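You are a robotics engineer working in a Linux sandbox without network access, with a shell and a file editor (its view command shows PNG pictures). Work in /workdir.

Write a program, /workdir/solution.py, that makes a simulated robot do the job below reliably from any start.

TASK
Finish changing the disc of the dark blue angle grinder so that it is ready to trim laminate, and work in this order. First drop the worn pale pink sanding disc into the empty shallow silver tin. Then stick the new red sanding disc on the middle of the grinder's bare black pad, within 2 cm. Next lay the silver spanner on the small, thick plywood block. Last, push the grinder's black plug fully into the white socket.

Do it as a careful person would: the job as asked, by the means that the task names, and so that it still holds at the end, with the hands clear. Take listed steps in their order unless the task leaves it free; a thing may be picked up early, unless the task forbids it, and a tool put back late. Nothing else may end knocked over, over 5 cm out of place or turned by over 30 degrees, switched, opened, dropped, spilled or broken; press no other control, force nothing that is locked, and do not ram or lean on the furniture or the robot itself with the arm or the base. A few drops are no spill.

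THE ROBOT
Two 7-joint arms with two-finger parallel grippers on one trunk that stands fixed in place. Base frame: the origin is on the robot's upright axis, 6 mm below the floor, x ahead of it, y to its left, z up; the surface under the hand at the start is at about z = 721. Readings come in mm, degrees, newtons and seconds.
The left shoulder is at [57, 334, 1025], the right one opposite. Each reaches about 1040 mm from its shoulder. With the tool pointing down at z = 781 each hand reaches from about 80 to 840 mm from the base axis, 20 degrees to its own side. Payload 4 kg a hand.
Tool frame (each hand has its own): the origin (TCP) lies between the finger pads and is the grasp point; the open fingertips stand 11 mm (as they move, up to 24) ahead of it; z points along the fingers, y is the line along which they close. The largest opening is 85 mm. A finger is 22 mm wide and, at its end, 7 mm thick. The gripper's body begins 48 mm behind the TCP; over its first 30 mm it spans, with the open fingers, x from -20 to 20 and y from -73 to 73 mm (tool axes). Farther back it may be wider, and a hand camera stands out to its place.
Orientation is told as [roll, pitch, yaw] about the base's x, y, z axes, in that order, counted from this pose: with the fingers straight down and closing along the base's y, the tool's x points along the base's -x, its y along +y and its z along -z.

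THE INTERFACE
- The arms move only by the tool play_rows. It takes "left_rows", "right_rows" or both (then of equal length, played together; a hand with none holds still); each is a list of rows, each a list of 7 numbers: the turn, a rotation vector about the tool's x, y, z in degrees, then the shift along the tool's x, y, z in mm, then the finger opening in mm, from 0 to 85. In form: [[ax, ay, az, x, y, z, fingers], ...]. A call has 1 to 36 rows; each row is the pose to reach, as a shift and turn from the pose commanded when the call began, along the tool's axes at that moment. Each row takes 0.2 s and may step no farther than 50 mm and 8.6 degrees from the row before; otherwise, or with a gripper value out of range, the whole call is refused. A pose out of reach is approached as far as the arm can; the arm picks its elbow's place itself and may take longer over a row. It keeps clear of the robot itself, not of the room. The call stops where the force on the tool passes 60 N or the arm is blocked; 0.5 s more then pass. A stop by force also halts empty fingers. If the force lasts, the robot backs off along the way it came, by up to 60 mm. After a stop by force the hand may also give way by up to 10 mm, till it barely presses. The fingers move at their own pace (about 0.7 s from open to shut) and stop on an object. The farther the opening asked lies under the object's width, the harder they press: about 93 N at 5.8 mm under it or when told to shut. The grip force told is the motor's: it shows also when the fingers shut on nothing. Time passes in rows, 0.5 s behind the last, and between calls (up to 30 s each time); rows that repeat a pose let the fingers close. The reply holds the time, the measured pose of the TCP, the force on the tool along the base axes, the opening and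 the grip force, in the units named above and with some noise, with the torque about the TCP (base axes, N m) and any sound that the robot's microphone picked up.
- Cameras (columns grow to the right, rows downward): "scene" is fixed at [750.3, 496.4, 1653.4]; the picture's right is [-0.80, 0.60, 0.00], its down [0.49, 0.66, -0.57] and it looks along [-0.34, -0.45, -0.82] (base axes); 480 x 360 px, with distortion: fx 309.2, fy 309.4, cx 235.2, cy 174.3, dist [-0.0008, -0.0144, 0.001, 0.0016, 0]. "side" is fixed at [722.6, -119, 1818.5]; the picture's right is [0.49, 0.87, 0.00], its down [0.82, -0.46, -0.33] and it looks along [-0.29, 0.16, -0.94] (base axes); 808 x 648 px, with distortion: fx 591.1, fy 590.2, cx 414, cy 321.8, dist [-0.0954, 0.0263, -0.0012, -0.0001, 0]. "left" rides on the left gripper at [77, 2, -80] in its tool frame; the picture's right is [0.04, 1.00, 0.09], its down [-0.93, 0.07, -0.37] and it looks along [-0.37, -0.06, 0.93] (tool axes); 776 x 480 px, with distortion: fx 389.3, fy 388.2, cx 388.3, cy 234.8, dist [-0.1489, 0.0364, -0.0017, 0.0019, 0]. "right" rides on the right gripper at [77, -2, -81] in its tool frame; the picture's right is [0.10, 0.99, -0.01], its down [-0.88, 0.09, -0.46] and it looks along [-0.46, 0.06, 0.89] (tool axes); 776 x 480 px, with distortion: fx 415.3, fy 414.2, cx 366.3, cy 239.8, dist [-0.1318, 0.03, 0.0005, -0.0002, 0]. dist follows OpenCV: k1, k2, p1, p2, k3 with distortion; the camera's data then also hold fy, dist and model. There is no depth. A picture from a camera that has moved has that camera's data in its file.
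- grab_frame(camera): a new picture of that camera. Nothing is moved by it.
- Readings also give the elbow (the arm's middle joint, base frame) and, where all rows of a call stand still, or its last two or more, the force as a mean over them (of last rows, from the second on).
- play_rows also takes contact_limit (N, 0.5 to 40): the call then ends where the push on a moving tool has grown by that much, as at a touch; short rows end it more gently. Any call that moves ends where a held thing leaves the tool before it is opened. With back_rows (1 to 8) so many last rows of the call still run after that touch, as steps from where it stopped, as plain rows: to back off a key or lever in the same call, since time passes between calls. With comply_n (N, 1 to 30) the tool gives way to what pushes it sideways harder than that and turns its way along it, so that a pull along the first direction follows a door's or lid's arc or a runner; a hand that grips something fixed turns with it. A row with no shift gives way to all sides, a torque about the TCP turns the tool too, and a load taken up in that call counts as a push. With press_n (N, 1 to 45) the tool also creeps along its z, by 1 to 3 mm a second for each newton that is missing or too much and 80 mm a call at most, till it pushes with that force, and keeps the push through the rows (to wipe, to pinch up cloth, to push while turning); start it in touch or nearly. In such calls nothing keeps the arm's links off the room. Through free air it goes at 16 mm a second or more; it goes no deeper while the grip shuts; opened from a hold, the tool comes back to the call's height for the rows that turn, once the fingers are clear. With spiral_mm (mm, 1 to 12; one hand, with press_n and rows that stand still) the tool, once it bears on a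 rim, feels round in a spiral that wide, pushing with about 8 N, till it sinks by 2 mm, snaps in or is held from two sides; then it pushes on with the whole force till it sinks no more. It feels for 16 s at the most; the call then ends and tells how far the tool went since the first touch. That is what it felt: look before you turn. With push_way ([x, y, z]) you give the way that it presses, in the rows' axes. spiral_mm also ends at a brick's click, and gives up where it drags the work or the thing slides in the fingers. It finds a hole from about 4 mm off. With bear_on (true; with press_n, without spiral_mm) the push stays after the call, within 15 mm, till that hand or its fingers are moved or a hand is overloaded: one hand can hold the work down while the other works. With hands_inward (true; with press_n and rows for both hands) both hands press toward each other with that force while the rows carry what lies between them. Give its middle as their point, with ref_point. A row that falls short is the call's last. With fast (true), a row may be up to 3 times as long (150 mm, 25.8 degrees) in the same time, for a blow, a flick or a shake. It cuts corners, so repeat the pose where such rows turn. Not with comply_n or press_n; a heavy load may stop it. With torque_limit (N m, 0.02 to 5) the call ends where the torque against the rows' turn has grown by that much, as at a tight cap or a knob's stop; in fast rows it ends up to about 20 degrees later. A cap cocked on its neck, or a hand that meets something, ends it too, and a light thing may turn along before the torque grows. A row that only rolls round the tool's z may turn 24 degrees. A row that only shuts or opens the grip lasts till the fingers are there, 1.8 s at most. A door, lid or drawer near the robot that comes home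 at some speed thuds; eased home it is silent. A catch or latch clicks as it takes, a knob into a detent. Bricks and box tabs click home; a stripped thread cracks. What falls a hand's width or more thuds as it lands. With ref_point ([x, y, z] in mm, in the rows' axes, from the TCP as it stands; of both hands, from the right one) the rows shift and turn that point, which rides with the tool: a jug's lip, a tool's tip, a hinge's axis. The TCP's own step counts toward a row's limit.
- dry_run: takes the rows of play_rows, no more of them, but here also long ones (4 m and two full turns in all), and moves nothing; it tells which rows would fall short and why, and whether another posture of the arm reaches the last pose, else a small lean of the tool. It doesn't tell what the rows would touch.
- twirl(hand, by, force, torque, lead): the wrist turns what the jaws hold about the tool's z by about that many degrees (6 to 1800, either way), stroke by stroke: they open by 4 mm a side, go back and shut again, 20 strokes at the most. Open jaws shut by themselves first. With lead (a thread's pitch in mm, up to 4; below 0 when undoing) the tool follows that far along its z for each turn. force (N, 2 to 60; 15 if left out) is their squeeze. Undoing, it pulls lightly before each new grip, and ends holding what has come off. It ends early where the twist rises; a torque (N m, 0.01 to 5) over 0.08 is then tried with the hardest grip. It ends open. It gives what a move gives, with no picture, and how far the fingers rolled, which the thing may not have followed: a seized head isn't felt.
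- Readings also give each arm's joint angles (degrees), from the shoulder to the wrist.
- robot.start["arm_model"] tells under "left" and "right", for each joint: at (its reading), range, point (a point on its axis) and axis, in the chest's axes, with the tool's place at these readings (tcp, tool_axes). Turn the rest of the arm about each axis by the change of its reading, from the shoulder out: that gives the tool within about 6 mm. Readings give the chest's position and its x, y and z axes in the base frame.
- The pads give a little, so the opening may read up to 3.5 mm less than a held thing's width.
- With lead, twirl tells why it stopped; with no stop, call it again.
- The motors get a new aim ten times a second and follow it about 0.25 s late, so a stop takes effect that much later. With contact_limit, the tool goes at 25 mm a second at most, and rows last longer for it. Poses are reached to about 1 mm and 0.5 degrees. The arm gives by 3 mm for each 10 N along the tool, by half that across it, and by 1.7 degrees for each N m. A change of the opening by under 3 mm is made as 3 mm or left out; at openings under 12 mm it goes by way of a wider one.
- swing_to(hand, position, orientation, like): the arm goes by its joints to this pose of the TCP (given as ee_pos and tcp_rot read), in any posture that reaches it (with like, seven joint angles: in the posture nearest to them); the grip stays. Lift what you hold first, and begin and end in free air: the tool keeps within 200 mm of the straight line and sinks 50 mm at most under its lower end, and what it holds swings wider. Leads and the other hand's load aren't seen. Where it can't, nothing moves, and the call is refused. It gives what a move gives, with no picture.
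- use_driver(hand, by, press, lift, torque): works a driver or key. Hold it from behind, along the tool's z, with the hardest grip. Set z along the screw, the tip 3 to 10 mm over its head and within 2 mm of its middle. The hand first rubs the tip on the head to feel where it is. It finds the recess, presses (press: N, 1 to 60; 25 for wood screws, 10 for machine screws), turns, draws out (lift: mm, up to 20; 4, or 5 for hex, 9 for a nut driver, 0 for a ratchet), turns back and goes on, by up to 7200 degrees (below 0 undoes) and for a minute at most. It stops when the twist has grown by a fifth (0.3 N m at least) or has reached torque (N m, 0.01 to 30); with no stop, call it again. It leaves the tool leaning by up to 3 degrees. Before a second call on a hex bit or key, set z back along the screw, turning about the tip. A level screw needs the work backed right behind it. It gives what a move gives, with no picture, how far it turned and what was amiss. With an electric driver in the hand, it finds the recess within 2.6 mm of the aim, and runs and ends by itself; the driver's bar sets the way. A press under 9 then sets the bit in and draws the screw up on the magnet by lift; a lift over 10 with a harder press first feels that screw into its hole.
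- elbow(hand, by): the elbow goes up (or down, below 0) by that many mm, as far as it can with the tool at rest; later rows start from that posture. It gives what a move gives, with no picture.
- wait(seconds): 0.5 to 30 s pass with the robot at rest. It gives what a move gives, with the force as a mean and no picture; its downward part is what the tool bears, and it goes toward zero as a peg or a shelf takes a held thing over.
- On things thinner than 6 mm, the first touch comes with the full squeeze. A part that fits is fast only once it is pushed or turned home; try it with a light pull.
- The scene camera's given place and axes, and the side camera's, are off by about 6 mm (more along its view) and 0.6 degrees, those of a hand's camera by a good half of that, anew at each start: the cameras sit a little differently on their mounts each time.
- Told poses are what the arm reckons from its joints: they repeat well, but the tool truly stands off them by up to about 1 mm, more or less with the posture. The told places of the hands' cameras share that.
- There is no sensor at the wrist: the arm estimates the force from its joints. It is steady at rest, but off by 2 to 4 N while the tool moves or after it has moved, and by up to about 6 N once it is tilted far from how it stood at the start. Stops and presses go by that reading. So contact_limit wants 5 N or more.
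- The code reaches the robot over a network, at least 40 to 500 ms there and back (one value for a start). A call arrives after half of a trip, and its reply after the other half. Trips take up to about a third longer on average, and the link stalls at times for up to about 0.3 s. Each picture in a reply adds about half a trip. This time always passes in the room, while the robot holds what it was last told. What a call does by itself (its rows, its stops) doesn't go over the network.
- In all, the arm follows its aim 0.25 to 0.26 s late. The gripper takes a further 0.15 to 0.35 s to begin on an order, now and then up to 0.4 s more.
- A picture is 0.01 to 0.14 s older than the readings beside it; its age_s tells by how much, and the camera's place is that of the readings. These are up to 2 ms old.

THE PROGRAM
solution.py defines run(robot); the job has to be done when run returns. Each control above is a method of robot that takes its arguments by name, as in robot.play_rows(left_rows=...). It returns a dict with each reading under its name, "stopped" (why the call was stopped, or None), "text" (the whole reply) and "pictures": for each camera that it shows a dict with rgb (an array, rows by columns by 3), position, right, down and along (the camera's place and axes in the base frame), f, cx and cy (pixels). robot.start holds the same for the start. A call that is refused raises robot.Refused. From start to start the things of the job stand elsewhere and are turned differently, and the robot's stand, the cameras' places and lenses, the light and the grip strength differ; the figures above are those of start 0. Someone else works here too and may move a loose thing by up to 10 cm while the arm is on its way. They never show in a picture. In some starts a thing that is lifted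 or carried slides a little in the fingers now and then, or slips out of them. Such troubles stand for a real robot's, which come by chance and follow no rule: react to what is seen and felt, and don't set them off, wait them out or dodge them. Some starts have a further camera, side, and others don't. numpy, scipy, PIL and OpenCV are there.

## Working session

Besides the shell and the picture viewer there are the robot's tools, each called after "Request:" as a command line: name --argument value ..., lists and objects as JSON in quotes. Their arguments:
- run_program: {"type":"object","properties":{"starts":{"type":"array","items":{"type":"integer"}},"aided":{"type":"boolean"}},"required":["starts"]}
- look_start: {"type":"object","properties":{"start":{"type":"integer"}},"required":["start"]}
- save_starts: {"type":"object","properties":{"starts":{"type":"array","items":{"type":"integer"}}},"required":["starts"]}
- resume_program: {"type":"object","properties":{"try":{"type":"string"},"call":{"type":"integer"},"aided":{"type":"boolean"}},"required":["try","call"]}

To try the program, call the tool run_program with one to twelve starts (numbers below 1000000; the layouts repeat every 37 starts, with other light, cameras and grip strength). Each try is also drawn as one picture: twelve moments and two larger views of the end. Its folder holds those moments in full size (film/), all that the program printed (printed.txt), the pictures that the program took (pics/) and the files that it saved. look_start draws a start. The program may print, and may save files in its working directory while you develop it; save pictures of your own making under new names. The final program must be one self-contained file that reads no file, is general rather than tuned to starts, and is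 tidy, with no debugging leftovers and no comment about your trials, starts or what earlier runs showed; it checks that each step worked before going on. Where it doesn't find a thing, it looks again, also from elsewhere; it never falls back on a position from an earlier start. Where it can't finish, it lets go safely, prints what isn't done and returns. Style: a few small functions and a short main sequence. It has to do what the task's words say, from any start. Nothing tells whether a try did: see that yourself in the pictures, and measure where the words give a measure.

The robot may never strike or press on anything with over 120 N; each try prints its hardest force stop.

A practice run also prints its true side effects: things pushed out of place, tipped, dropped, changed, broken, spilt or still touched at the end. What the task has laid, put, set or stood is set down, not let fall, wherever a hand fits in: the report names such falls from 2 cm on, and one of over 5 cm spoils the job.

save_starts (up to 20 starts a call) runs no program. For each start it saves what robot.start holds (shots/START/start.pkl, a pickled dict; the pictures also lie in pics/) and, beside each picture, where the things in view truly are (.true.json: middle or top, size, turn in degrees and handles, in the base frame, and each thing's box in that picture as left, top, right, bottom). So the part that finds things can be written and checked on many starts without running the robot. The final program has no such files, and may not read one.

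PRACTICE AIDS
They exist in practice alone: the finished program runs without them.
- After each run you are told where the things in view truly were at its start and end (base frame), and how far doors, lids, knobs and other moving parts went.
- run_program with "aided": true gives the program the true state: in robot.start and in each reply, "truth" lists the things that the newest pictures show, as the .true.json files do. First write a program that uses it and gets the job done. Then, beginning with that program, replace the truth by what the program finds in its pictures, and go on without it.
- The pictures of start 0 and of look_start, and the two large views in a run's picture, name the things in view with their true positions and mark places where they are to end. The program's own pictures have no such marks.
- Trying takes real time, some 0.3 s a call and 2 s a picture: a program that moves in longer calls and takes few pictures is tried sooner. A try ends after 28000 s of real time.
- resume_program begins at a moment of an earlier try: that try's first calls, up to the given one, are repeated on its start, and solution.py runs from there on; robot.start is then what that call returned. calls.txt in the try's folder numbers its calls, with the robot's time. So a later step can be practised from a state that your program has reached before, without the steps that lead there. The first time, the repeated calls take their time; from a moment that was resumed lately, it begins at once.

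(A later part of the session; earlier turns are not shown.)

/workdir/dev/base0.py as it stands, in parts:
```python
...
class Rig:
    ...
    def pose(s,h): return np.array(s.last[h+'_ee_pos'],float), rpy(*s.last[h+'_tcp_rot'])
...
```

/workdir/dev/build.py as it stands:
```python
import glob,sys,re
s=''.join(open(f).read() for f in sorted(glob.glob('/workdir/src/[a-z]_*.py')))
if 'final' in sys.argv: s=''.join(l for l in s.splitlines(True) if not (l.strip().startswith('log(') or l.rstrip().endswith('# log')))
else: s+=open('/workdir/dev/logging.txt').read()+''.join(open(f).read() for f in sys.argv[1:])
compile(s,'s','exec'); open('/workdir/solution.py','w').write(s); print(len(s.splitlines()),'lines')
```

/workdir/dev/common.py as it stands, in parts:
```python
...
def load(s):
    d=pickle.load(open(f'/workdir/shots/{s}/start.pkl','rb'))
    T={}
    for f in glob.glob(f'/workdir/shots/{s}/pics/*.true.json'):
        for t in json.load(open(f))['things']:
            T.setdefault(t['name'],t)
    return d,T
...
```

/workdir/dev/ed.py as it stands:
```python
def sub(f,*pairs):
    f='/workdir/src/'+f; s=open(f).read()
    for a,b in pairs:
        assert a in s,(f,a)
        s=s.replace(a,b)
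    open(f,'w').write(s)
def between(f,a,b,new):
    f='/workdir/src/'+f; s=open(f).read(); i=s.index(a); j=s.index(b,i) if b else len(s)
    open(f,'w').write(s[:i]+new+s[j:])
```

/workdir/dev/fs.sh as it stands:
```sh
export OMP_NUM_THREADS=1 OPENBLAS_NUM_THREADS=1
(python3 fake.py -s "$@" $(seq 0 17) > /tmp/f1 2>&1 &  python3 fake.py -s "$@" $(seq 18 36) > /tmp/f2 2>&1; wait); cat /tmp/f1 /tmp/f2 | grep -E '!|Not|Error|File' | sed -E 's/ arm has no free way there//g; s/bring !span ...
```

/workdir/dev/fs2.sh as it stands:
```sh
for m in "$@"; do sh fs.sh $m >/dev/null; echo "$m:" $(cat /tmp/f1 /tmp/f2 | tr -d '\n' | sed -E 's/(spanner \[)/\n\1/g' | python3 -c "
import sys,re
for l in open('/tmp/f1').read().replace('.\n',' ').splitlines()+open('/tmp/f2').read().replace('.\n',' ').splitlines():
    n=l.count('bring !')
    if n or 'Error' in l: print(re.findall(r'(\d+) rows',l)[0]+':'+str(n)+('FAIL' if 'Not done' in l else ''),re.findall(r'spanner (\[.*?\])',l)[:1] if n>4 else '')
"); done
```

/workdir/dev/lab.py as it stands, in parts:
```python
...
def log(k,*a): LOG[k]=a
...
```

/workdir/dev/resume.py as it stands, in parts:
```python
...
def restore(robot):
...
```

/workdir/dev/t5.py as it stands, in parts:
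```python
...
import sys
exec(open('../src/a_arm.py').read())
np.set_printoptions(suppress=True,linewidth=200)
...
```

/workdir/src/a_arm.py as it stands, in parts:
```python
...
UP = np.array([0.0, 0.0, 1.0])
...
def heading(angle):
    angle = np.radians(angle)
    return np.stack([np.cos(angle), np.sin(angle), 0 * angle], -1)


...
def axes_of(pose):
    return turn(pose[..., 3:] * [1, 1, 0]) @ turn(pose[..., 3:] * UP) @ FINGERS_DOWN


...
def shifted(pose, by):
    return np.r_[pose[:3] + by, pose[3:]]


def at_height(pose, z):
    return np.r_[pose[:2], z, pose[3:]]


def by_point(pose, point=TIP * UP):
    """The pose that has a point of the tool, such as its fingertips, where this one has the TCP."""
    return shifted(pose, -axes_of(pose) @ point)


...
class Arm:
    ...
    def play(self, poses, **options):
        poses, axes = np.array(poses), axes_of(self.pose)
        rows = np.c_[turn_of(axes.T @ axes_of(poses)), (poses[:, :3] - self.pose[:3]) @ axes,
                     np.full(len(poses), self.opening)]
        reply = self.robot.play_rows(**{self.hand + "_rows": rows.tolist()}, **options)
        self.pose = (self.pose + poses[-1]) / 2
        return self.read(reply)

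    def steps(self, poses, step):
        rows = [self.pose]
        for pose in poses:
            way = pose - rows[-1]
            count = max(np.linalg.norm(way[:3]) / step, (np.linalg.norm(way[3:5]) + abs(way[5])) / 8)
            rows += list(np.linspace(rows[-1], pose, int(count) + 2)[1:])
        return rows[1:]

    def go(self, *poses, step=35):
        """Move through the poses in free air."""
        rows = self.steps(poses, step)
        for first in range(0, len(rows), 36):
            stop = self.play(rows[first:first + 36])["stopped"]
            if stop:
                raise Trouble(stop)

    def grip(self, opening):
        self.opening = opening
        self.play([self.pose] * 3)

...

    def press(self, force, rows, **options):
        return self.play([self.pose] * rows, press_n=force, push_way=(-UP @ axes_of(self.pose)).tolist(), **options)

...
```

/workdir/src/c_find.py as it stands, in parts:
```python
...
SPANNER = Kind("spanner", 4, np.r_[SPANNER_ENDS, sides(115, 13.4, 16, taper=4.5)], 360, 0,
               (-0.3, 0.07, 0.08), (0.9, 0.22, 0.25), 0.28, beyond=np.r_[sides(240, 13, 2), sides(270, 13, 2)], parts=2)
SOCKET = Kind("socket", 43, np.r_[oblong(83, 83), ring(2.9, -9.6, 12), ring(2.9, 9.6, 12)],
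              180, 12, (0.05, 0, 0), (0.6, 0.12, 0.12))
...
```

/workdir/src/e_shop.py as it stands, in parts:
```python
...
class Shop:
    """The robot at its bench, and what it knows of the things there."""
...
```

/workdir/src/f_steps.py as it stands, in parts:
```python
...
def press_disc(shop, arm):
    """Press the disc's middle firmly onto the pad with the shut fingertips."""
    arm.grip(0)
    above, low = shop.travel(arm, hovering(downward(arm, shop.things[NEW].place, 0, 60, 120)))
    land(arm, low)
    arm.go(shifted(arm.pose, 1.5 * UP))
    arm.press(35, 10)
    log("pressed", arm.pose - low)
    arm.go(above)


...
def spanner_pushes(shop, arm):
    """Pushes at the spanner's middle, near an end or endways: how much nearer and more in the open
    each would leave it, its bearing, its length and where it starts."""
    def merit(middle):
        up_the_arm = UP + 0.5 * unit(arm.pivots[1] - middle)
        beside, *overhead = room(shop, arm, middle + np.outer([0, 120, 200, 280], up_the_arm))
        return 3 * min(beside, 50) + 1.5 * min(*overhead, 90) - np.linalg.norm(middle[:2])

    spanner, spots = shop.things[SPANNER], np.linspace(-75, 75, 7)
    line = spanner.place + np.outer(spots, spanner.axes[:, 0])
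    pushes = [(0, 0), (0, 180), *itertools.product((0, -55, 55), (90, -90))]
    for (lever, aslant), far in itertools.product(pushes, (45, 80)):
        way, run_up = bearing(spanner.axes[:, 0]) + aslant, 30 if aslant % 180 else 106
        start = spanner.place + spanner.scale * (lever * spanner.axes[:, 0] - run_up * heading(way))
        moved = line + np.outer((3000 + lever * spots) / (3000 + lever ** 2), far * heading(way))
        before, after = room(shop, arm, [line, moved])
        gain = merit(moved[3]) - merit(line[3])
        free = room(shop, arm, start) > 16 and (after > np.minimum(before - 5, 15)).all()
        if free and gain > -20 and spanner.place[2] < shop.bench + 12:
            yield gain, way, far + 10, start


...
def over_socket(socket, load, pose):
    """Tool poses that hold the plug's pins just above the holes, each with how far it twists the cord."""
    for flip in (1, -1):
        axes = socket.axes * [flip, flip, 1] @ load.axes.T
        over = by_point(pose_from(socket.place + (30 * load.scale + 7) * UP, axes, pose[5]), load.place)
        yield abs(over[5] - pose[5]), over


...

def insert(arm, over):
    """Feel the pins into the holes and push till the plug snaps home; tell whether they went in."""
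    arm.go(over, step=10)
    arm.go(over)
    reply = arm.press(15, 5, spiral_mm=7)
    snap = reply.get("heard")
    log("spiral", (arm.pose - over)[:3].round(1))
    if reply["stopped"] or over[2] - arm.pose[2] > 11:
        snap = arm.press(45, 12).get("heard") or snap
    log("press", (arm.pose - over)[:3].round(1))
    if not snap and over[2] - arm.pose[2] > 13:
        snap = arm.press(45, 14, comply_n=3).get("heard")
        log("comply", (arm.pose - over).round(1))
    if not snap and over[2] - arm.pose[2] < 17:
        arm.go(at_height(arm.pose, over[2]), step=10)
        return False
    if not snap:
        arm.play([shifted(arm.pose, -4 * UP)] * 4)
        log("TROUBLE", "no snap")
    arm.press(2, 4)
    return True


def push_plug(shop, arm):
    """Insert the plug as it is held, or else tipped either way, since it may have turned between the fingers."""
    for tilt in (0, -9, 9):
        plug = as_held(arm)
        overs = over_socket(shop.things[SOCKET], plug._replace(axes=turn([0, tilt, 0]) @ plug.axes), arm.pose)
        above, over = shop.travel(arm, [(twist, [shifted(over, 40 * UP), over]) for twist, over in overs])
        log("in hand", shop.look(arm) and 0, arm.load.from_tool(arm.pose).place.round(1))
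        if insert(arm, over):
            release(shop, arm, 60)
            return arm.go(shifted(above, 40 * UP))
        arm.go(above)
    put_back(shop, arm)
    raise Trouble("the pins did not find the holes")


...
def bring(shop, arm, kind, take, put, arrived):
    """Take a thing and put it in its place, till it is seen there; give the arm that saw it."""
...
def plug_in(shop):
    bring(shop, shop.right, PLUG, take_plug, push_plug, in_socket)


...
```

View /tmp/a.png

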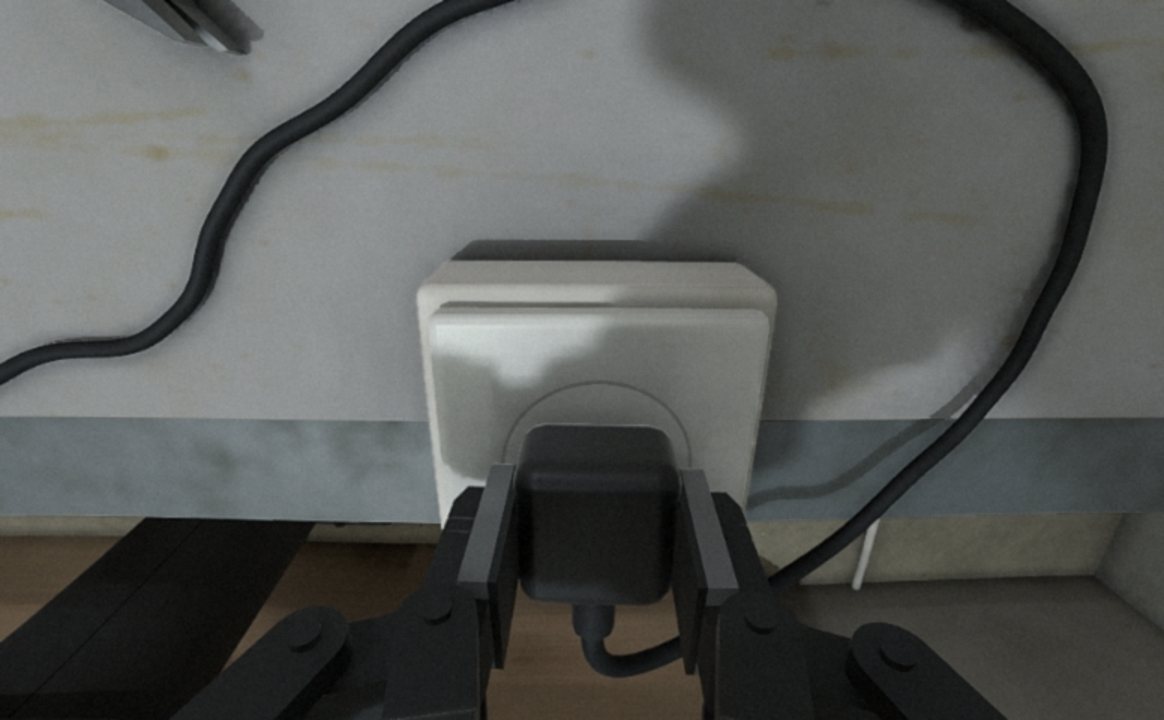

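```bash
cd /workdir/dev && cat > /tmp/body1.txt <<'EOF'


def run(robot):
    shop=Shop(robot); arm=shop.right; arm.opening=0
    def say(r): print(r.get('heard'),r['stopped'],arm.pose.round(1),r['right_ft_force'],r['right_ft_torque'])
    say(robot.start)
    goal=np.r_[arm.pose[:3],0,0,arm.pose[5]]
    goal=by_point(np.r_[by_point(arm.pose,-35*UP)[:3],goal[3:]],35*UP)
    say(arm.play(list(np.linspace(arm.pose,goal,6))+[goal]*8,press_n=45,push_way=(-UP @ axes_of(arm.pose)).tolist()))
    say(arm.press(45,14,comply_n=3))
    say(arm.play([shifted(arm.pose, -4 * UP)] * 4))
    say(arm.press(2,4))
    arm.grip(60); arm.go(shifted(arm.pose,80*UP))
EOF
python3 build.py /tmp/body1.txt
```

```text
1326 lines
```

Request:
resume_program --try "053_start123" --call 167

```text
start 123: the program ran to its end; ended at 413 s after 6 calls; force stops 0; side effects: none; picture: runs/057_start123/film.png
truly, at the start (base frame, mm): used sanding disc middle [530.0, -111.0, 834.0], turned 94.0 degrees; shallow tin middle [772.0, -104.0, 745.0], turned -106.0 degrees; new coarse disc middle [508.0, 75.0, 793.0], turned 94.0 degrees; grinder pad face top [663.0, 370.0, 817.0], turned 94.0 degrees; spanner middle [702.0, 85.0, 724.0], turned 72.0 degrees; plywood block middle [490.0, 216.0, 729.0], turned -31.0 degrees; grinder plug middle [430.0, -243.0, 741.0], turned -111.0 degrees; socket middle [414.0, -412.0, 751.0], turned 94.0 degrees; glue spreader middle [644.0, 195.0, 997.0], turned 88.0 degrees; cut-off glue bottle middle [644.0, 195.0, 858.0], turned 63.0 degrees; wood stain tin middle [550.0, -104.0, 777.0], turned 94.0 degrees; claw hammer middle [580.0, -401.0, 735.0], turned 101.0 degrees; amber screw tub middle [682.0, -243.0, 759.0], turned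 96.0 degrees; small wax polish tin middle [508.0, 75.0, 757.0], turned 94.0 degrees; grinder pad middle [663.0, 370.0, 811.0], turned to 0.0 degrees (shut 0.0, open 360.0); laminate chip middle [658.0, -288.0, 721.0], turned 147.0 degrees
truly, at the end (base frame, mm): used sanding disc middle [775.0, -104.0, 725.0], turned 103.0 degrees; shallow tin middle [772.0, -104.0, 745.0], turned -106.0 degrees; new coarse disc middle [663.0, 374.0, 818.0], turned 35.0 degrees; grinder pad face top [663.0, 370.0, 817.0], turned 94.0 degrees; spanner middle [495.0, 216.0, 741.0], turned -30.0 degrees; plywood block middle [490.0, 216.0, 729.0], turned -31.0 degrees; grinder plug middle [414.0, -412.0, 765.0], turned -86.0 degrees; socket middle [414.0, -412.0, 751.0], turned 94.0 degrees; claw hammer middle [580.0, -401.0, 735.0], turned 101.0 degrees; laminate chip middle [658.0, -288.0, 721.0], turned 147.0 degrees; amber screw tub middle [682.0, -243.0, 759.0], turned 96.0 degrees; wood stain tin middle [550.0, -104.0, 777.0], turned 94.0 degrees; white drawer front middle [755.0, -474.0, 728.0], turned 89.0 degrees; glue spreader middle [644.0, 195.0, 997.0], turned 88.0 degrees; grinder pad middle [663.0, 370.0, 811.0], turned to 0.2 degrees (shut 0.0, open 360.0); grey drawer front middle [636.0, -741.0, 728.0], turned 88.0 degrees
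truly, parts that move: grinder pad turns from 0 (shut) to 360 (open) degrees: 0 at the start, 0 to 0.2 on the way, 0.2 at the end
None None [ 413.1 -409.9  798.3   -2.6   -1.7 -175.6] [-10.0, -0.8, 43.8] [0.44, 0.27, 0.04]
snap None [ 414.2 -411.9  790.7   -0.4   -0.5 -175.7] [-9.4, 2.3, 52.0] [0.84, 0.89, 0.36]
None None [ 413.5 -411.4  790.3   -1.2   -2.4 -175.4] [-2.0, 2.4, 41.5] [0.23, 0.65, -0.24]
None None [ 413.5 -411.3  790.2   -1.5   -2.6 -175.4] [-5.2, 1.5, 51.1] [0.46, 0.75, -0.47]
None None [ 413.4 -411.   790.3   -2.    -2.8 -175.4] [3.3, 4.7, 0.8] [0.5, -0.18, 0.1]
```

```bash
cd /workdir/dev && cat > /tmp/e2.py <<'EOF'
from ed import *
between('f_steps.py','def insert(arm, over):','def push_plug(','''def rocking(arm, over):
    """Poses that straighten the plug about its pins and then rock it round a little."""
    pins = arm.load.place - 20 * arm.load.axes[:, 2]
    leans = 4 * np.sin(np.linspace(-1, np.pi, 36)).clip(0)[:, None] * heading(30 * np.arange(36))
    return [by_point(np.r_[by_point(arm.pose, -pins)[:3], over[3:] + lean], pins) for lean in leans]


def insert(arm, over):
    """Feel the pins into the holes and push till the plug snaps home; tell whether they went in."""
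    arm.go(over, step=10)
    arm.go(over)
    reply = arm.press(15, [arm.pose] * 5, spiral_mm=7)
    snap = reply.get("heard")
    log("spiral", (arm.pose - over).round(1))
    if reply["stopped"] or over[2] - arm.pose[2] > 11:
        snap = arm.press(45, [arm.pose] * 12).get("heard") or snap
        log("press", (arm.pose - over).round(1))
    if not snap and over[2] - arm.pose[2] > 13:
        snap = arm.press(45, rocking(arm, over)).get("heard")
        log("rock", (arm.pose - over).round(1))
        snap = snap or arm.press(45, [arm.pose] * 14, comply_n=3).get("heard")
        log("comply", (arm.pose - over).round(1))
    if not snap:
        if over[2] - arm.pose[2] < 17:
            arm.go(at_height(arm.pose, over[2]), step=10)
            return False
        arm.play([shifted(arm.pose, -4 * UP)] * 4)
        log("TROUBLE", "no snap")
    arm.press(2, [arm.pose] * 4)
    return True


''')
sub('f_steps.py',('arm.press(35, 10)','arm.press(35, [arm.pose] * 10)'))
sub('a_arm.py',('''    def press(self, force, rows, **options):
        return self.play([self.pose] * rows, press_n''','''    def press(self, force, poses, **options):
        """Go through the poses while pushing straight down."""
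        return self.play(poses, press_n'''))
EOF
PYTHONPATH=. python3 /tmp/e2.py
grep -n "in hand" -B3 ../runs/054_start123/log.txt | cut -c1-150
cat > /tmp/body1.txt <<'EOF'


def run(robot):
    shop=restore(robot); arm=shop.right
    over=min(over_socket(shop.things[SOCKET],arm.load,arm.pose),key=lambda t:t[0])[1]
    pins = arm.load.place - 30 * arm.load.axes[:, 2]
    for err in ([3,0],[-3,0],[0,4],[0,-4],[5,0],[-5,0],[0,7],[0,-7],[7,0],[0,0]):
        o=by_point(np.r_[by_point(over,-pins)[:3],over[3:5]+err,over[5]],pins)
        log('== err',err)
        try:
            ok=insert(arm,o); log('ok',ok)
        except Trouble as t: log('TROUBLE',t)
        if any(err):
            for _ in range(3):
                if arm.pose[2]<over[2]-1:
                    arm.play(arm.steps([shifted(over,3*UP)],2)[:36])
    arm.grip(60); arm.go(shifted(arm.pose,80*UP))
EOF
python3 resume.py 54_123 51 /tmp/body1.txt
```

```text
113-  381 c161 p51    grasp [ 423.5 -239.7  766.7   -5.9  -13.  -201.2] w 34.4
114-  383 c162 p51 choose right [ 413. -413.  854.    0.   -0. -176.] cost 25 gap 30 (26) play 21
115-  386 c164 p51    load [ 413.7 -412.4  837.8] w 34.4
116:  386 c164 p52 in hand 0 [ 413.7 -412.4  837.8]
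1354 lines
```

```bash
cd /workdir/dev && sed -n 160,168p ../runs/054_start123/calls.txt
```

```text
160 378.7 s play_rows
161 380.6 s play_rows
162 383.0 s play_rows
163 385.7 s play_rows
164 385.8 s grab_frame
165 387.6 s play_rows
166 388.3 s play_rows
167 395.1 s play_rows
168 398.1 s play_rows
```

Request:
resume_program --try "054_start123" --call 164

```text
start 123: the program ran to its end; ended at 623 s after 66 calls; force stops 8, the hardest at 68 N; side effects: none; picture: runs/058_start123/film.png
truly, at the start (base frame, mm): used sanding disc middle [530.0, -111.0, 834.0], turned 94.0 degrees; shallow tin middle [772.0, -104.0, 745.0], turned -106.0 degrees; new coarse disc middle [508.0, 75.0, 793.0], turned 94.0 degrees; grinder pad face top [663.0, 370.0, 817.0], turned 94.0 degrees; spanner middle [702.0, 85.0, 724.0], turned 72.0 degrees; plywood block middle [490.0, 216.0, 729.0], turned -31.0 degrees; grinder plug middle [430.0, -243.0, 741.0], turned -111.0 degrees; socket middle [414.0, -412.0, 751.0], turned 94.0 degrees; glue spreader middle [644.0, 195.0, 997.0], turned 88.0 degrees; cut-off glue bottle middle [644.0, 195.0, 858.0], turned 63.0 degrees; wood stain tin middle [550.0, -104.0, 777.0], turned 94.0 degrees; claw hammer middle [580.0, -401.0, 735.0], turned 101.0 degrees; amber screw tub middle [682.0, -243.0, 759.0], turned 96.0 degrees; small wax polish tin middle [508.0, 75.0, 757.0], turned 94.0 degrees; grinder pad middle [663.0, 370.0, 811.0], turned to 0.0 degrees (shut 0.0, open 360.0); laminate chip middle [658.0, -288.0, 721.0], turned 147.0 degrees
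truly, at the end (base frame, mm): used sanding disc middle [776.0, -103.0, 725.0], turned 103.0 degrees; shallow tin middle [772.0, -104.0, 745.0], turned -106.0 degrees; new coarse disc middle [662.0, 373.0, 818.0], turned 35.0 degrees; grinder pad face top [663.0, 370.0, 817.0], turned 94.0 degrees; spanner middle [490.0, 218.0, 741.0], turned -15.0 degrees; plywood block middle [490.0, 216.0, 729.0], turned -31.0 degrees; grinder plug middle [414.0, -412.0, 765.0], turned -86.0 degrees; socket middle [414.0, -412.0, 751.0], turned 94.0 degrees; claw hammer middle [580.0, -401.0, 735.0], turned 101.0 degrees; laminate chip middle [658.0, -288.0, 721.0], turned 147.0 degrees; amber screw tub middle [682.0, -243.0, 759.0], turned 96.0 degrees; wood stain tin middle [550.0, -104.0, 777.0], turned 94.0 degrees; white drawer front middle [755.0, -474.0, 728.0], turned 89.0 degrees; glue spreader middle [644.0, 195.0, 997.0], turned 88.0 degrees; grey drawer front middle [636.0, -741.0, 728.0], turned 88.0 degrees; white edging strip middle [534.0, -792.0, 721.0], turned -94.0 degrees
truly, parts that move: grinder pad turns from 0 (shut) to 360 (open) degrees: 0 at the start, 0 to 0.2 on the way, 0.2 at the end; grinder switch slides from 0 (shut) to 11 (open) mm: 0 at the start, 0 to 0 on the way, 0 at the end
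stopped in row 3 (right hand): the force on the tool passed its limit at 65 N (the readings are from after the
no snap
stopped in row 3 (right hand): the force on the tool passed its limit at 66 N (the readings are from after the
no snap
```

```bash
cd /workdir && cut -c1-150 runs/058_start123/log.txt | sed 's/stopped in row.*//'
```

```text
  386 c0 p0 == err [3, 0]
  398 c3 p0    . right [ 412.8 -412.   797.4   -0.3   -1.1 -175.7] w 34.4 F [0.1, 1.3, -1.3]  
  398 c3 p0 spiral [ -0.4   3.2 -16.4  -3.5  -0.9   0.3]
  401 c4 p0    . right [ 413.2 -411.9  790.7   -0.4   -1.4 -175.6] w 34.4 F [-10.2, 0.8, 51.9] snap 
  401 c4 p0 press [  0.    3.3 -23.1  -3.6  -1.2   0.4]
  402 c5 p0 ok True
  406 c6 p0    . right [ 413.2 -412.7  816.8    0.    -0.  -175.7] w 34.4 F [-1.5, -1.3, -0.8] pop 
  406 c6 p0 == err [-3, 0]
  425 c9 p0    . right [ 413.4 -409.7  798.2   -3.    -1.1 -175.6] w 34.4 F [1.0, 0.2, 0.6]  
  425 c9 p0 spiral [  0.2   0.6 -15.6  -0.2  -0.9   0.4]
  428 c10 p0 press [  0.    0.1 -17.3   0.2  -1.    0.4]
  436 c11 p0    . right [ 413.7 -410.6  789.5   -2.8   -0.  -175.9] w 34.7 F [-9.5, -2.9, 50.7] snap 
  436 c11 p0 rock [  0.5  -0.3 -24.3   0.    0.2   0.1]
  436 c11 p0 comply [  0.5  -0.3 -24.3   0.    0.2   0.1]
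  437 c12 p0 ok True
  440 c13 p0    . right [ 413.6 -411.5  817.2   -0.3   -0.5 -176.4] w 34.7 F [-1.0, 0.8, -1.1] pop 
  440 c13 p0 == err [0, 4]
  450 c16 p0    . right [ 416.5 -411.5  801.4   -1.5    3.5 -175.7] w 34.4 F [-1.8, -0.7, 0.0]  
  450 c16 p0 spiral [  0.    1.2 -12.4  -1.6  -0.3   0.3]
  453 c17 p0 press [ -0.4   1.4 -16.5  -1.8  -0.4   0.3]
  461 c18 p0    . right [ 415.4 -411.8  787.9   -0.1    3.9 -175.6] w 34.4 F [-11.9, 1.8, 42.2] snap 
  461 c18 p0 rock [ -1.1   0.9 -25.9  -0.3   0.1   0.4]
  461 c18 p0 comply [ -1.1   0.9 -25.9  -0.3   0.1   0.4]
  462 c19 p0 ok True
  465 c20 p0    . right [ 414.3 -412.1  788.8    0.6    2.6 -175.7] w 34.4 F [-1.4, 1.6, -4.0]  
  469 c21 p0    . right [ 414.2 -412.   789.     0.4    2.1 -175.7] w 34.4 F [0.7, 0.0, -3.9]  
  472 c22 p0    . right [ 414.1 -411.9  789.2    0.3    1.8 -175.7] w 34.4 F [0.2, -2.0, -3.8]  
  472 c22 p0 == err [0, -4]
  473 c23 p0    . right [ 412.8 -412.2  789.6    0.3   -1.7 -175.8] w 34.4 F [0.8, -4.0, -6.2]  
  473 c23 p0 TROUBLE 
  476 c24 p0    . right [ 412.9 -411.9  817.6    0.3    0.1 -176.1] w 34.4 F [-1.9, 0.7, -1.8] pop 
  476 c24 p0 == err [5, 0]
  490 c27 p0    . right [ 414.3 -413.5  795.     2.3    0.1 -175.8] w 34.4 F [-1.7, -0.4, -0.2]  
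  490 c27 p0 spiral [  1.1   3.3 -18.7  -2.9   0.3   0.2]
  493 c28 p0    . right [ 413.5 -412.7  788.9    1.3   -0.6 -175.7] w 34.4 F [-11.3, 4.1, 45.5] snap 
  493 c28 p0 press [  0.3   4.1 -24.8  -3.8  -0.4   0.3]
  494 c29 p0 ok True
  498 c30 p0    . right [ 414.6 -414.3  817.     0.8    0.2 -176.4] w 34.4 F [0.6, -0.4, -0.8] pop 
  498 c30 p0 == err [-5, 0]
  517 c33 p0 spiral [  1.7   0.  -14.   -0.1   1.3   0.6]
  520 c34 p0 press [  1.7   0.  -14.1   0.    1.4   0.6]
  528 c35 p0    . right [ 414.1 -409.9  790.1   -4.5   -0.9 -175.7] w 35.2 F [-20.7, -6.2, 42.9]  
  528 c35 p0 rock [  0.9  -1.3 -23.6   0.3  -0.7   0.3]
  531 c36 p0 comply [  0.2  -1.6 -24.2   0.7  -1.9  -0.1]
  532 c37 p0 TROUBLE no snap
  534 c38 p0 ok True
  537 c39 p0    . right [ 409.8 -412.8  816.3   -1.6   -0.3 -176.7] w 34.7 F [-0.9, -0.3, -0.6]  
  537 c39 p0 == err [0, 7]
  556 c42 p0    . right [ 418.2 -411.   799.9   -1.2    5.3 -176.3] w 34.4 F [-1.8, -4.8, 6.6]  
  556 c42 p0 spiral [ -0.7   1.7 -13.7  -1.4  -1.4  -0.3]
  559 c43 p0 press [ -0.7   1.3 -14.6  -1.8  -1.2  -0. ]
  567 c44 p0    . right [ 416.9 -411.6  786.4   -0.     6.3 -176.2] w 34.4 F [-10.7, -3.9, 41.4] snap 
  567 c44 p0 rock [ -2.    1.1 -27.2  -0.2  -0.5  -0.2]
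  567 c44 p0 comply [ -2.    1.1 -27.2  -0.2  -0.5  -0.2]
  568 c45 p0 ok True
  572 c46 p0    . right [ 415.1 -411.8  786.7    0.1    3.5 -175.9] w 34.4 F [0.3, -1.8, 0.9]  
  575 c47 p0    . right [ 414.9 -411.8  786.9    0.1    2.7 -175.9] w 34.4 F [2.3, -2.6, -2.9]  
  578 c48 p0    . right [ 414.6 -411.8  787.1    0.     2.2 -175.8] w 34.4 F [1.5, 0.0, -2.4]  
  578 c48 p0 == err [0, -7]
  580 c49 p0    . right [ 412.6 -411.8  788.1    0.1   -3.9 -175.7] w 34.4 F [2.0, -1.0, -5.8]  
  580 c49 p0 TROUBLE 
  583 c50 p0    . right [ 412.4 -411.8  817.7    0.1    0.2 -176. ] w 34.4 F [-1.3, -0.6, -1.3] pop 
  583 c50 p0 == err [7, 0]
  589 c53 p0    . right [ 414.8 -416.5  800.4    7.1   -0.9 -176.1] w 34.4 F [-1.0, 1.1, -0.3]  
  589 c53 p0 spiral [  1.6   1.9 -13.1  -0.1  -0.7  -0.1]
  592 c54 p0 press [  1.6   2.3 -13.6  -0.8  -0.7  -0. ]
  600 c55 p0    . right [ 414.3 -414.5  794.     5.4   -0.3 -175.6] w 34.7 F [-12.0, 10.4, 45.7]  
  600 c55 p0 rock [  1.1   3.9 -19.5  -1.7  -0.1   0.4]
  603 c56 p0 comply [  0.6   4.  -19.6  -1.9  -0.9   0.6]
  604 c57 p0 TROUBLE no snap
  606 c58 p0 ok True
  609 c59 p0 == err [0, 0]
  616 c62 p0    . right [ 414.2 -411.4  792.1    0.    -0.2 -175.7] w 34.4 F [-1.1, 1.4, 0.1]  
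  616 c62 p0 spiral [  1.    1.3 -21.8  -0.2   0.    0.3]
  619 c63 p0    . right [ 414.  -411.6  786.5    0.1   -0.7 -175.7] w 34.4 F [-10.0, 0.4, 45.3] snap 
  619 c63 p0 press [  0.8   1.1 -27.4  -0.1  -0.5   0.3]
  620 c64 p0 ok True
  622 c65 p0    . right [ 414.1 -411.7  786.5   -0.3   -0.3 -175.8] w 60.0 F [-1.6, 0.8, 0.0]  
```

```bash
cd /workdir/dev && sed -n 158,168p ../runs/054_start134/calls.txt; cat > /tmp/body2.txt <<'EOF'


def run(robot):
    shop=restore(robot)
    plug_in(shop)
EOF
python3 resume.py 54_134 50 /tmp/body2.txt
```

```text
158 440.1 s play_rows
159 445.8 s play_rows
160 446.3 s grab_frame
161 451.7 s play_rows
162 452.1 s grab_frame
163 456.9 s play_rows
164 457.3 s grab_frame
165 462.7 s play_rows
166 463.1 s grab_frame
167 470.6 s play_rows
168 471.0 s grab_frame
1342 lines
```

Request:
resume_program --try "054_start134" --call 166

```text
start 134: the program ran to its end; ended at 712 s after 92 calls; force stops 0; side effects: none; picture: runs/059_start134/film.png
truly, at the start (base frame, mm): used sanding disc middle [502.0, -49.0, 810.0], turned 95.0 degrees; shallow tin middle [674.0, -65.0, 724.0], turned 63.0 degrees; new coarse disc middle [478.0, 130.0, 763.0], turned 95.0 degrees; grinder pad face top [626.0, 418.0, 794.0], turned 95.0 degrees; spanner middle [681.0, 116.0, 704.0], turned 48.0 degrees; plywood block middle [444.0, 236.0, 709.0], turned -178.0 degrees; grinder plug middle [396.0, -231.0, 720.0], turned 100.0 degrees; socket middle [392.0, -342.0, 729.0], turned 95.0 degrees; glue spreader middle [622.0, 286.0, 968.0], turned 78.0 degrees; cut-off glue bottle middle [622.0, 286.0, 834.0], turned 53.0 degrees; wood stain tin middle [520.0, -43.0, 755.0], turned 95.0 degrees; claw hammer middle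 [552.0, -330.0, 713.0], turned 102.0 degrees; grinder pad middle [626.0, 418.0, 788.0], turned to 0.0 degrees (shut 0.0, open 360.0); grinder switch middle [538.0, 379.0, 728.0], slid to 0.0 (shut 0.0, open 10.0); small wax polish tin middle [478.0, 131.0, 731.0], turned 95.0 degrees; angle grinder middle [514.0, 408.0, 734.0], turned 5.0 degrees
truly, at the end (base frame, mm): used sanding disc middle [674.0, -67.0, 705.0], turned 91.0 degrees; shallow tin middle [674.0, -65.0, 724.0], turned 62.0 degrees; new coarse disc middle [620.0, 419.0, 794.0], turned 37.0 degrees; grinder pad face top [626.0, 418.0, 794.0], turned 96.0 degrees; spanner middle [443.0, 236.0, 721.0], turned 2.0 degrees; plywood block middle [444.0, 236.0, 709.0], turned -178.0 degrees; grinder plug middle [392.0, -342.0, 743.0], turned 96.0 degrees; socket middle [392.0, -342.0, 729.0], turned 95.0 degrees; claw hammer middle [552.0, -330.0, 713.0], turned 102.0 degrees; glue spreader middle [622.0, 286.0, 968.0], turned 78.0 degrees; laminate chip middle [631.0, -222.0, 701.0], turned 148.0 degrees; white edging strip middle [511.0, -709.0, 701.0], turned -93.0 degrees; white drawer front middle [709.0, -362.0, 707.0], turned 78.0 degrees; grey drawer front middle [622.0, -650.0, 707.0], turned 88.0 degrees; grinder pad middle [626.0, 418.0, 788.0], turned to 1.4 degrees (shut 0.0, open 360.0); cut-off glue bottle middle [622.0, 286.0, 834.0], turned 53.0 degrees
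truly, parts that move: grinder pad turns from 0 (shut) to 360 (open) degrees: 0 at the start, 0 to 1.4 on the way, 1.4 at the end; grinder switch slides from 0 (shut) to 10 (open) mm: 0 at the start, 0 to 0 on the way, 0 at the end
plug stopped in row 5 (right hand): the held thing left the tool; the commanded pose is now the measured one
no snap
```

```bash
cd /workdir && cut -c1-150 runs/059_start134/log.txt | sed 's/stopped in row.*//' | grep -vE "holes|flips"
```

```text
  463 c0 p0 choose right [ 405. -305.  899.    5.    1. -260.] cost 3 gap 134 (30) play 27
  466 c2 p1 choose right [ 458. -212.  899.   -2.    5. -160.] cost 4 gap 101 (5) play 37
  472 c4 p2 choose right [ 380. -167.  899.   -5.   -1.  -80.] cost 5 gap 103 (5) play 32
  477 c6 p3 choose right [ 327. -260.  899.    2.   -5.   20.] cost 5 gap 103 (4) play 13
  483 c8 p4 find plug 4 [ 392.1 -236.   726.1] 0.28 0.85 scale 0.95
  483 c8 p4 in socket [ -0.1 105.2 -14.1] [-0.39 -0.65  0.66]
  483 c8 p4 choose right [ 322. -341.  913.    0.   -5.    0.] cost 14 gap 88 (4) play 8
  488 c10 p5 choose right [ 380. -272.  913.   -5.   -1.  -80.] cost 7 gap 108 (4) play 24
  493 c12 p6 choose right [ 446. -296.  913.   -3.    4. -140.] cost 2 gap 143 (29) play 40
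  498 c14 p7 find socket 3 [ 391.9 -341.7  739.2] 0.42 0.67 scale 0.93
  501 c15 p7 choose right [ 399. -259.  859.   20.    6. -181.] cost 124 gap 9 (29) play 23
  505 c17 p8 stayed plug [-0.2  0.3] 0.82
  515 c20 p8    grasp [ 394.4 -243.9  747.    19.6    5.8 -181.2] w 39.6
  517 c21 p8    . right [ 394.4 -243.3  809.7   19.7    6.  -181.2] w 0.0 F [1.4, -1.0, 0.1]  
  517 c21 p8 TROUBLE plug 
  524 c25 p8 choose right [ 405. -305.  962.    5.    1. -260.] cost 5 gap 92 (29) play 32
  529 c27 p9 choose right [ 458. -212.  962.   -2.    5. -160.] cost 4 gap 147 (5) play 44
  535 c29 p10 choose right [ 381. -167.  962.   -5.   -1.  -80.] cost 5 gap 148 (5) play 39
  540 c31 p11 choose right [ 327. -260.  962.    2.   -5.   20.] cost 5 gap 103 (4) play 18
  546 c33 p12 find plug 4 [ 384.5 -243.5  726.4] 0.31 0.93 scale 0.95
  546 c33 p12 in socket [ -7.4  98.1 -12.9] [-0.34 -0.67  0.66]
  546 c33 p12 choose right [ 322. -342.  912.    0.   -5.    0.] cost 1 gap 87 (4) play 13
  551 c35 p13 choose right [ 380. -273.  912.   -5.   -1.  -80.] cost 6 gap 107 (4) play 24
  557 c37 p14 choose right [ 445. -297.  912.   -3.    4. -140.] cost 2 gap 143 (29) play 40
  562 c39 p15 find socket 3 [ 391.8 -341.9  739.1] 0.41 0.68 scale 0.93
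  564 c40 p15 choose right [ 393. -265.  860.   19.    7. -177.] cost 138 gap 8 (29) play 23
  568 c42 p16 stayed plug [-0.3  0.2] 0.83
  579 c45 p16    grasp [ 387.7 -251.   748.    18.8    7.1 -177.1] w 39.6
  582 c46 p16    . right [ 387.4 -251.3  871.4   18.9    7.3 -177.2] w 36.0 F [0.4, 0.6, -0.6]  
  582 c46 p16 as held [-20.3   0.   11.5] 36.0 0.949 0.4
  582 c46 p16 choose right [ 403. -337.  834.  -12.   29. -178.] cost 0 gap 27 (29) play 43
  585 c48 p16    load [ 392.2 -341.2  814.2] w 36.0
  585 c48 p17 in hand 0 [ 392.2 -341.2  814.2]
  592 c51 p17    . right [ 406.3 -336.3  786.9  -12.4   29.7 -177.3] w 35.2 F [0.2, 0.7, 0.2]  
  592 c51 p17 spiral [ 3.3  1.1 -7.2 -0.6  0.4  0.3]
  595 c52 p17    . right [ 409.8 -336.4  769.1  -11.6   30.1 -177. ] w 33.6 F [-1.8, -1.4, 43.2]  
  595 c52 p17 press [  6.8   1.  -25.    0.1   0.9   0.7]
  604 c53 p17    . right [ 409.1 -335.9  769.2  -11.8   28.5 -177.5] w 33.1 F [-1.6, -2.2, 43.9]  
  604 c53 p17 rock [  6.1   1.5 -24.9  -0.1  -0.7   0.1]
  607 c54 p17 comply [  6.    1.4 -24.9   0.2  -0.9  -0.1]
  609 c55 p17 TROUBLE no snap
  617 c59 p17 choose right [ 385. -409.  923.    5.   -1. -280.] cost 7 gap 112 (29) play 28
  623 c61 p18 choose right [ 467. -340.  923.   -0.    5. -180.] cost 3 gap 151 (25) play 38
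  628 c63 p19 choose right [ 409. -271.  923.   -5.    1. -100.] cost 7 gap 153 (29) play 33
  634 c65 p20 choose right [ 327. -340.  923.    0.   -5.    0.] cost 10 gap 92 (4) play 12
  641 c67 p21 find plug 4 [ 395.6 -337.6  764.2] 0.26 0.81 scale 0.95
  641 c67 p21 in socket [ 3.8  4.3 25.1] [0.57 0.19 0.8 ]
  645 c68 p21 choose right [ 431. -326.  884.  -12.   35.   19.] cost 40 gap 15 (25) play 13
  649 c70 p22 stayed plug [ 0.3 -0.3] 0.94
  659 c73 p22    grasp [ 405.6 -335.3  778.   -11.4   35.1   18.3] w 33.1
  662 c74 p22 as held [-0.1  0.   0.3] 33.1 0.954 0.0
  662 c74 p22 choose right [ 392. -342.  832.   -0.    0.    5.] cost 13 gap 29 (25) play 19
  665 c76 p22    load [ 391.6 -341.3  814.4] w 33.1
  665 c76 p23 in hand 0 [ 391.6 -341.3  814.4]
  680 c79 p23    . right [ 392.7 -342.   769.6    0.1    0.     5. ] w 33.1 F [0.8, -1.0, -0.5] snap 
  680 c79 p23 spiral [  0.5  -0.1 -22.3   0.1  -0.1   0. ]
  683 c80 p23 press [  1.1  -0.  -28.2   0.   -0.3   0.1]
  685 c81 p23    . right [ 393.2 -342.1  763.9    0.3   -0.1    5. ] w 33.1 F [1.6, 2.6, 1.2] pop 
  687 c82 p23    . right [ 392.8 -342.4  763.8    0.3   -0.1    5. ] w 60.4 F [0.3, 0.3, 0.4] snap 
  691 c84 p23 choose right [ 323. -342.  920.    0.   -5.    0.] cost 1 gap 89 (4) play 13
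  694 c86 p24 choose right [ 405. -273.  920.   -5.    1. -100.] cost 7 gap 109 (4) play 25
  700 c88 p25 choose right [ 463. -342.  920.   -0.    5. -180.] cost 3 gap 148 (29) play 42
  705 c90 p26 choose right [ 381. -411.  920.    5.   -1. -280.] cost 7 gap 148 (26) play 27
  711 c92 p27 find plug 4 [ 391.7 -341.8  752.1] 0.25 0.91 scale 0.95
  711 c92 p27 in socket [-0.1  0.1 13. ] [ 0.01 -0.01  1.  ]
```

```bash
cd /workdir/dev && cat > /tmp/e3.py <<'EOF'
from ed import *
sub('f_steps.py',('if free and gain > -20 and spanner.place[2] < shop.bench + 12:','if free and gain > max(-20, 90 - shop.spanner_budget / 2.5) and spanner.place[2] < shop.bench + 12:'))
EOF
awk '{print $1,$2,$4}' ../runs/053_start127/calls.txt | sed -n 105,190p | tr '\n' ';' | sed 's/play_rows/r/g; s/grab_frame/PIC/g'; echo; ls ../runs/053_start127/pics/*.png | wc -l; grep -E "spanner|TROUBLE|grasp" ../runs/054_start127/log.txt | cut -c1-140; (sh fs2.sh -m3 -m33 -m36 > /tmp/base.txt 2>&1); cat /tmp/base.txt
```

```text
105 252.3 r;106 260.3 r;107 263.5 r;108 264.6 r;109 267.4 r;110 268.9 r;111 272.8 r;112 275.0 r;113 282.2 r;114 282.4 PIC;115 288.4 r;116 288.7 PIC;117 292.7 r;118 293.0 PIC;119 296.4 r;120 299.5 r;121 299.7 PIC;122 307.9 r;123 311.5 r;124 313.6 r;125 315.7 r;126 317.9 r;127 320.4 r;128 323.3 r;129 323.6 PIC;130 328.9 r;131 329.1 PIC;132 333.5 r;133 333.7 PIC;134 341.7 r;135 344.2 r;136 344.5 PIC;137 346.7 r;138 347.0 PIC;139 349.0 r;140 349.4 PIC;141 352.5 r;142 352.8 PIC;143 355.2 r;144 355.5 PIC;145 358.7 r;146 359.0 PIC;147 362.1 r;148 362.4 PIC;149 364.9 r;150 365.2 PIC;151 372.4 r;152 372.6 PIC;153 374.5 r;154 374.8 PIC;155 377.0 r;156 377.3 PIC;157 379.3 r;158 379.5 PIC;159 382.8 r;160 383.1 PIC;161 385.6 r;162 385.8 PIC;163 389.0 r;164 389.3 PIC;165 392.2 r;166 392.5 PIC;167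 395.0 r;168 395.2 PIC;169 402.4 r;170 402.8 PIC;171 409.9 r;172 410.2 PIC;173 414.0 r;174 414.3 PIC;175 419.9 r;176 420.1 PIC;177 423.1 r;178 425.1 r;179 426.1 r;180 428.2 r;181 429.9 r;182 431.7 r;183 433.4 r;184 437.6 r;185 444.5 r;186 447.9 r;187 449.0 r;188 455.4 r;189 457.0 r;190 459.2 r;
88
   72 c42 p18 find spanner 18 [730.2  14.5 704.3] 0.59 0.78 scale 0.95
  132 c54 p22    grasp [ 495.4 -148.1  822.    42.3  -73.6  119.7] w 1.1
  139 c58 p22    grasp [ 496.3 -148.9  821.    43.1  -73.5  120.3] w 1.1
  204 c84 p31    grasp [479.5  26.2 784.   51.4 -61.2 130. ] w 1.1
  212 c88 p31    grasp [479.4  25.2 784.4  51.5 -61.3 129.8] w 1.1
  297 c118 p38 find spanner 3 [731.5  14.9 704.8] 0.46 0.56 scale 0.96
  297 c118 p38 find spanner 3 [749.2  18.6 704.6] 0.25 0.39 scale 0.91
  297 c118 p38 find spanner 3 [736.9  -1.7 704.6] 0.23 0.24 scale 0.96
  297 c118 p38 find spanner 3 [714.6  10.9 720.5] 0.22 0.23 scale 0.92
  297 c118 p38 find spanner 3 [730.9  28.7 704.6] 0.22 0.29 scale 0.96
  297 c118 p38 find spanner 3 [773.   22.1 704.5] 0.22 0.32 scale 0.96
  297 c118 p38 find spanner 3 [717.9  -3.6 720.7] 0.17 0.18 scale 1.01
  297 c118 p38 find spanner 3 [682.5  19.9 720.7] 0.16 0.18 scale 0.96
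  297 c118 p38 find spanner 3 [754.9   1.8 720.7] 0.15 0.17 scale 0.91
  297 c118 p38 find spanner 3 [687.3   3.2 720.7] 0.14 0.16 scale 0.91
  304 c121 p39 stayed spanner [ 0.2 -0.3] 0.55
  318 c124 p39    grasp [726.9  13.4 727.4   1.9 -11.9   9.5] w 12.6
  320 c125 p39 TROUBLE spanner stopped in row 5 (left hand): the held thing left the tool; the commanded pose is now the measured one
  341 c135 p42 find spanner 3 [730.6  15.  704.9] 0.44 0.69 scale 0.96
  341 c135 p42 find spanner 3 [748.   19.5 704.3] 0.29 0.50 scale 0.90
  341 c135 p42 find spanner 3 [713.3   8.2 720.7] 0.27 0.39 scale 1.01
  348 c138 p43 stayed spanner [-1.  -0.5] 0.59
  362 c141 p43    grasp [726.3  14.  727.4   2.  -11.8 189.9] w 12.6
  400 c156 p47 find spanner 3 [435.2 209.4 721.3] 0.42 0.68 scale 0.95
  400 c156 p47 find spanner 3 [453.5 220.8 704.5] 0.32 0.35 scale 0.91
  400 c156 p47 find spanner 3 [410.3 206.4 720.9] 0.23 0.37 scale 0.92
  400 c156 p47 find spanner 3 [452.2 202.9 720.7] 0.22 0.27 scale 0.92
  400 c156 p47 find spanner 3 [470.  214.5 721.2] 0.22 0.52 scale 0.91
  400 c156 p47 find spanner 3 [470.3 223.3 704.9] 0.20 0.36 scale 0.96
  400 c156 p47 find spanner 3 [349.9 262.8 720.9] 0.20 0.29 scale 0.92
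  400 c156 p47 find spanner 3 [455.1 164.  720.8] 0.20 0.18 scale 0.91
  400 c156 p47 find spanner 3 [332.  155.9 703.6] 0.20 0.18 scale 0.91
  461 c177 p55    grasp [ 392.2 -219.5  747.3    1.5   -8.8 -171.9] w 33.7
-m3: 3:8FAIL ['[792. 129.]'] 5:1 12:1 13:8FAIL ['[754. 216.]'] 22:1 24:2 30:1 31:1 32:1 35:1
-m33: 2:4 3:1 12:3 13:1 14:1 16:1 24:1 30:1 32:1
-m36: 2:2 3:8FAIL ['[807. 78.]'] 6:2 12:1 14:1 29:2 30:2
```

```bash
cd /workdir/dev && PYTHONPATH=. python3 /tmp/e3.py && cat > /tmp/body3.txt <<'EOF'


def run(robot):
    shop=restore(robot)
    shop.things[SPANNER]=shop.things[SPANNER]._replace(place=np.array([699,101,705.]))
    bring(shop, shop.left, SPANNER, take_spanner, lay_spanner, on_block)
EOF
python3 resume.py 54_127 37 /tmp/body3.txt; nohup sh fs2.sh -m3 -m33 -m36 -m0 -m30 > /tmp/new.txt 2>&1 &
```

```text
1343 lines
```

Request:
resume_program --try "053_start127" --call 176

```text
start 127: the program ran to its end; ended at 654 s after 78 calls; force stops 0; side effects: none; picture: runs/060_start127/film.png
truly, at the start (base frame, mm): used sanding disc middle [546.0, -119.0, 813.0], turned 94.0 degrees; shallow tin middle [703.0, -122.0, 726.0], turned -161.0 degrees; new coarse disc middle [523.0, 61.0, 766.0], turned 94.0 degrees; grinder pad face top [674.0, 348.0, 796.0], turned 94.0 degrees; spanner middle [731.0, 14.0, 706.0], turned -171.0 degrees; plywood block middle [438.0, 210.0, 711.0], turned 8.0 degrees; grinder plug middle [402.0, -218.0, 719.0], turned -83.0 degrees; socket middle [434.0, -412.0, 731.0], turned 94.0 degrees; glue spreader middle [675.0, 161.0, 950.0], turned 84.0 degrees; cut-off glue bottle middle [676.0, 161.0, 826.0], turned 59.0 degrees; wood stain tin middle [565.0, -113.0, 757.0], turned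 94.0 degrees; grinder switch middle [586.0, 309.0, 730.0], slid to 0.0 (shut 0.0, open 10.0); angle grinder middle [562.0, 339.0, 736.0], turned 4.0 degrees; grinder pad middle [674.0, 348.0, 790.0], turned to 0.0 degrees (shut 0.0, open 360.0); claw hammer middle [594.0, -401.0, 716.0], turned 101.0 degrees; grinder cord middle [387.0, 213.0, 703.0]
truly, at the end (base frame, mm): used sanding disc middle [705.0, -126.0, 707.0], turned 20.0 degrees; shallow tin middle [703.0, -122.0, 726.0], turned -161.0 degrees; new coarse disc middle [667.0, 354.0, 797.0], turned 26.0 degrees; grinder pad face top [674.0, 348.0, 796.0], turned 89.0 degrees; spanner middle [439.0, 211.0, 723.0], turned 9.0 degrees; plywood block middle [438.0, 210.0, 711.0], turned 8.0 degrees; grinder plug middle [402.0, -218.0, 719.0], turned -83.0 degrees; socket middle [434.0, -412.0, 731.0], turned 94.0 degrees; grinder cord middle [387.0, 213.0, 703.0]; grinder switch middle [586.0, 310.0, 730.0], slid to 0.0 (shut 0.0, open 10.0); glue spreader middle [675.0, 161.0, 950.0], turned 84.0 degrees; angle grinder middle [562.0, 339.0, 736.0], turned 4.0 degrees; small wax polish tin middle [523.0, 61.0, 734.0], turned 94.0 degrees; cut-off glue bottle middle [676.0, 161.0, 826.0], turned 59.0 degrees; grinder pad middle [674.0, 348.0, 790.0], turned to -5.6 degrees (shut 0.0, open 360.0); flat file middle [603.0, 417.0, 705.0], turned -173.0 degrees
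truly, parts that move: grinder switch slides from 0 (shut) to 10 (open) mm: 0 at the start, 0 to 0 on the way, 0 at the end; grinder pad turns from 0 (shut) to 360 (open) degrees: 0 at the start, -5.6 to 0.6 on the way, -5.6 at the end
spanner the left arm has no free way there
spanner the right arm has no free way there
```

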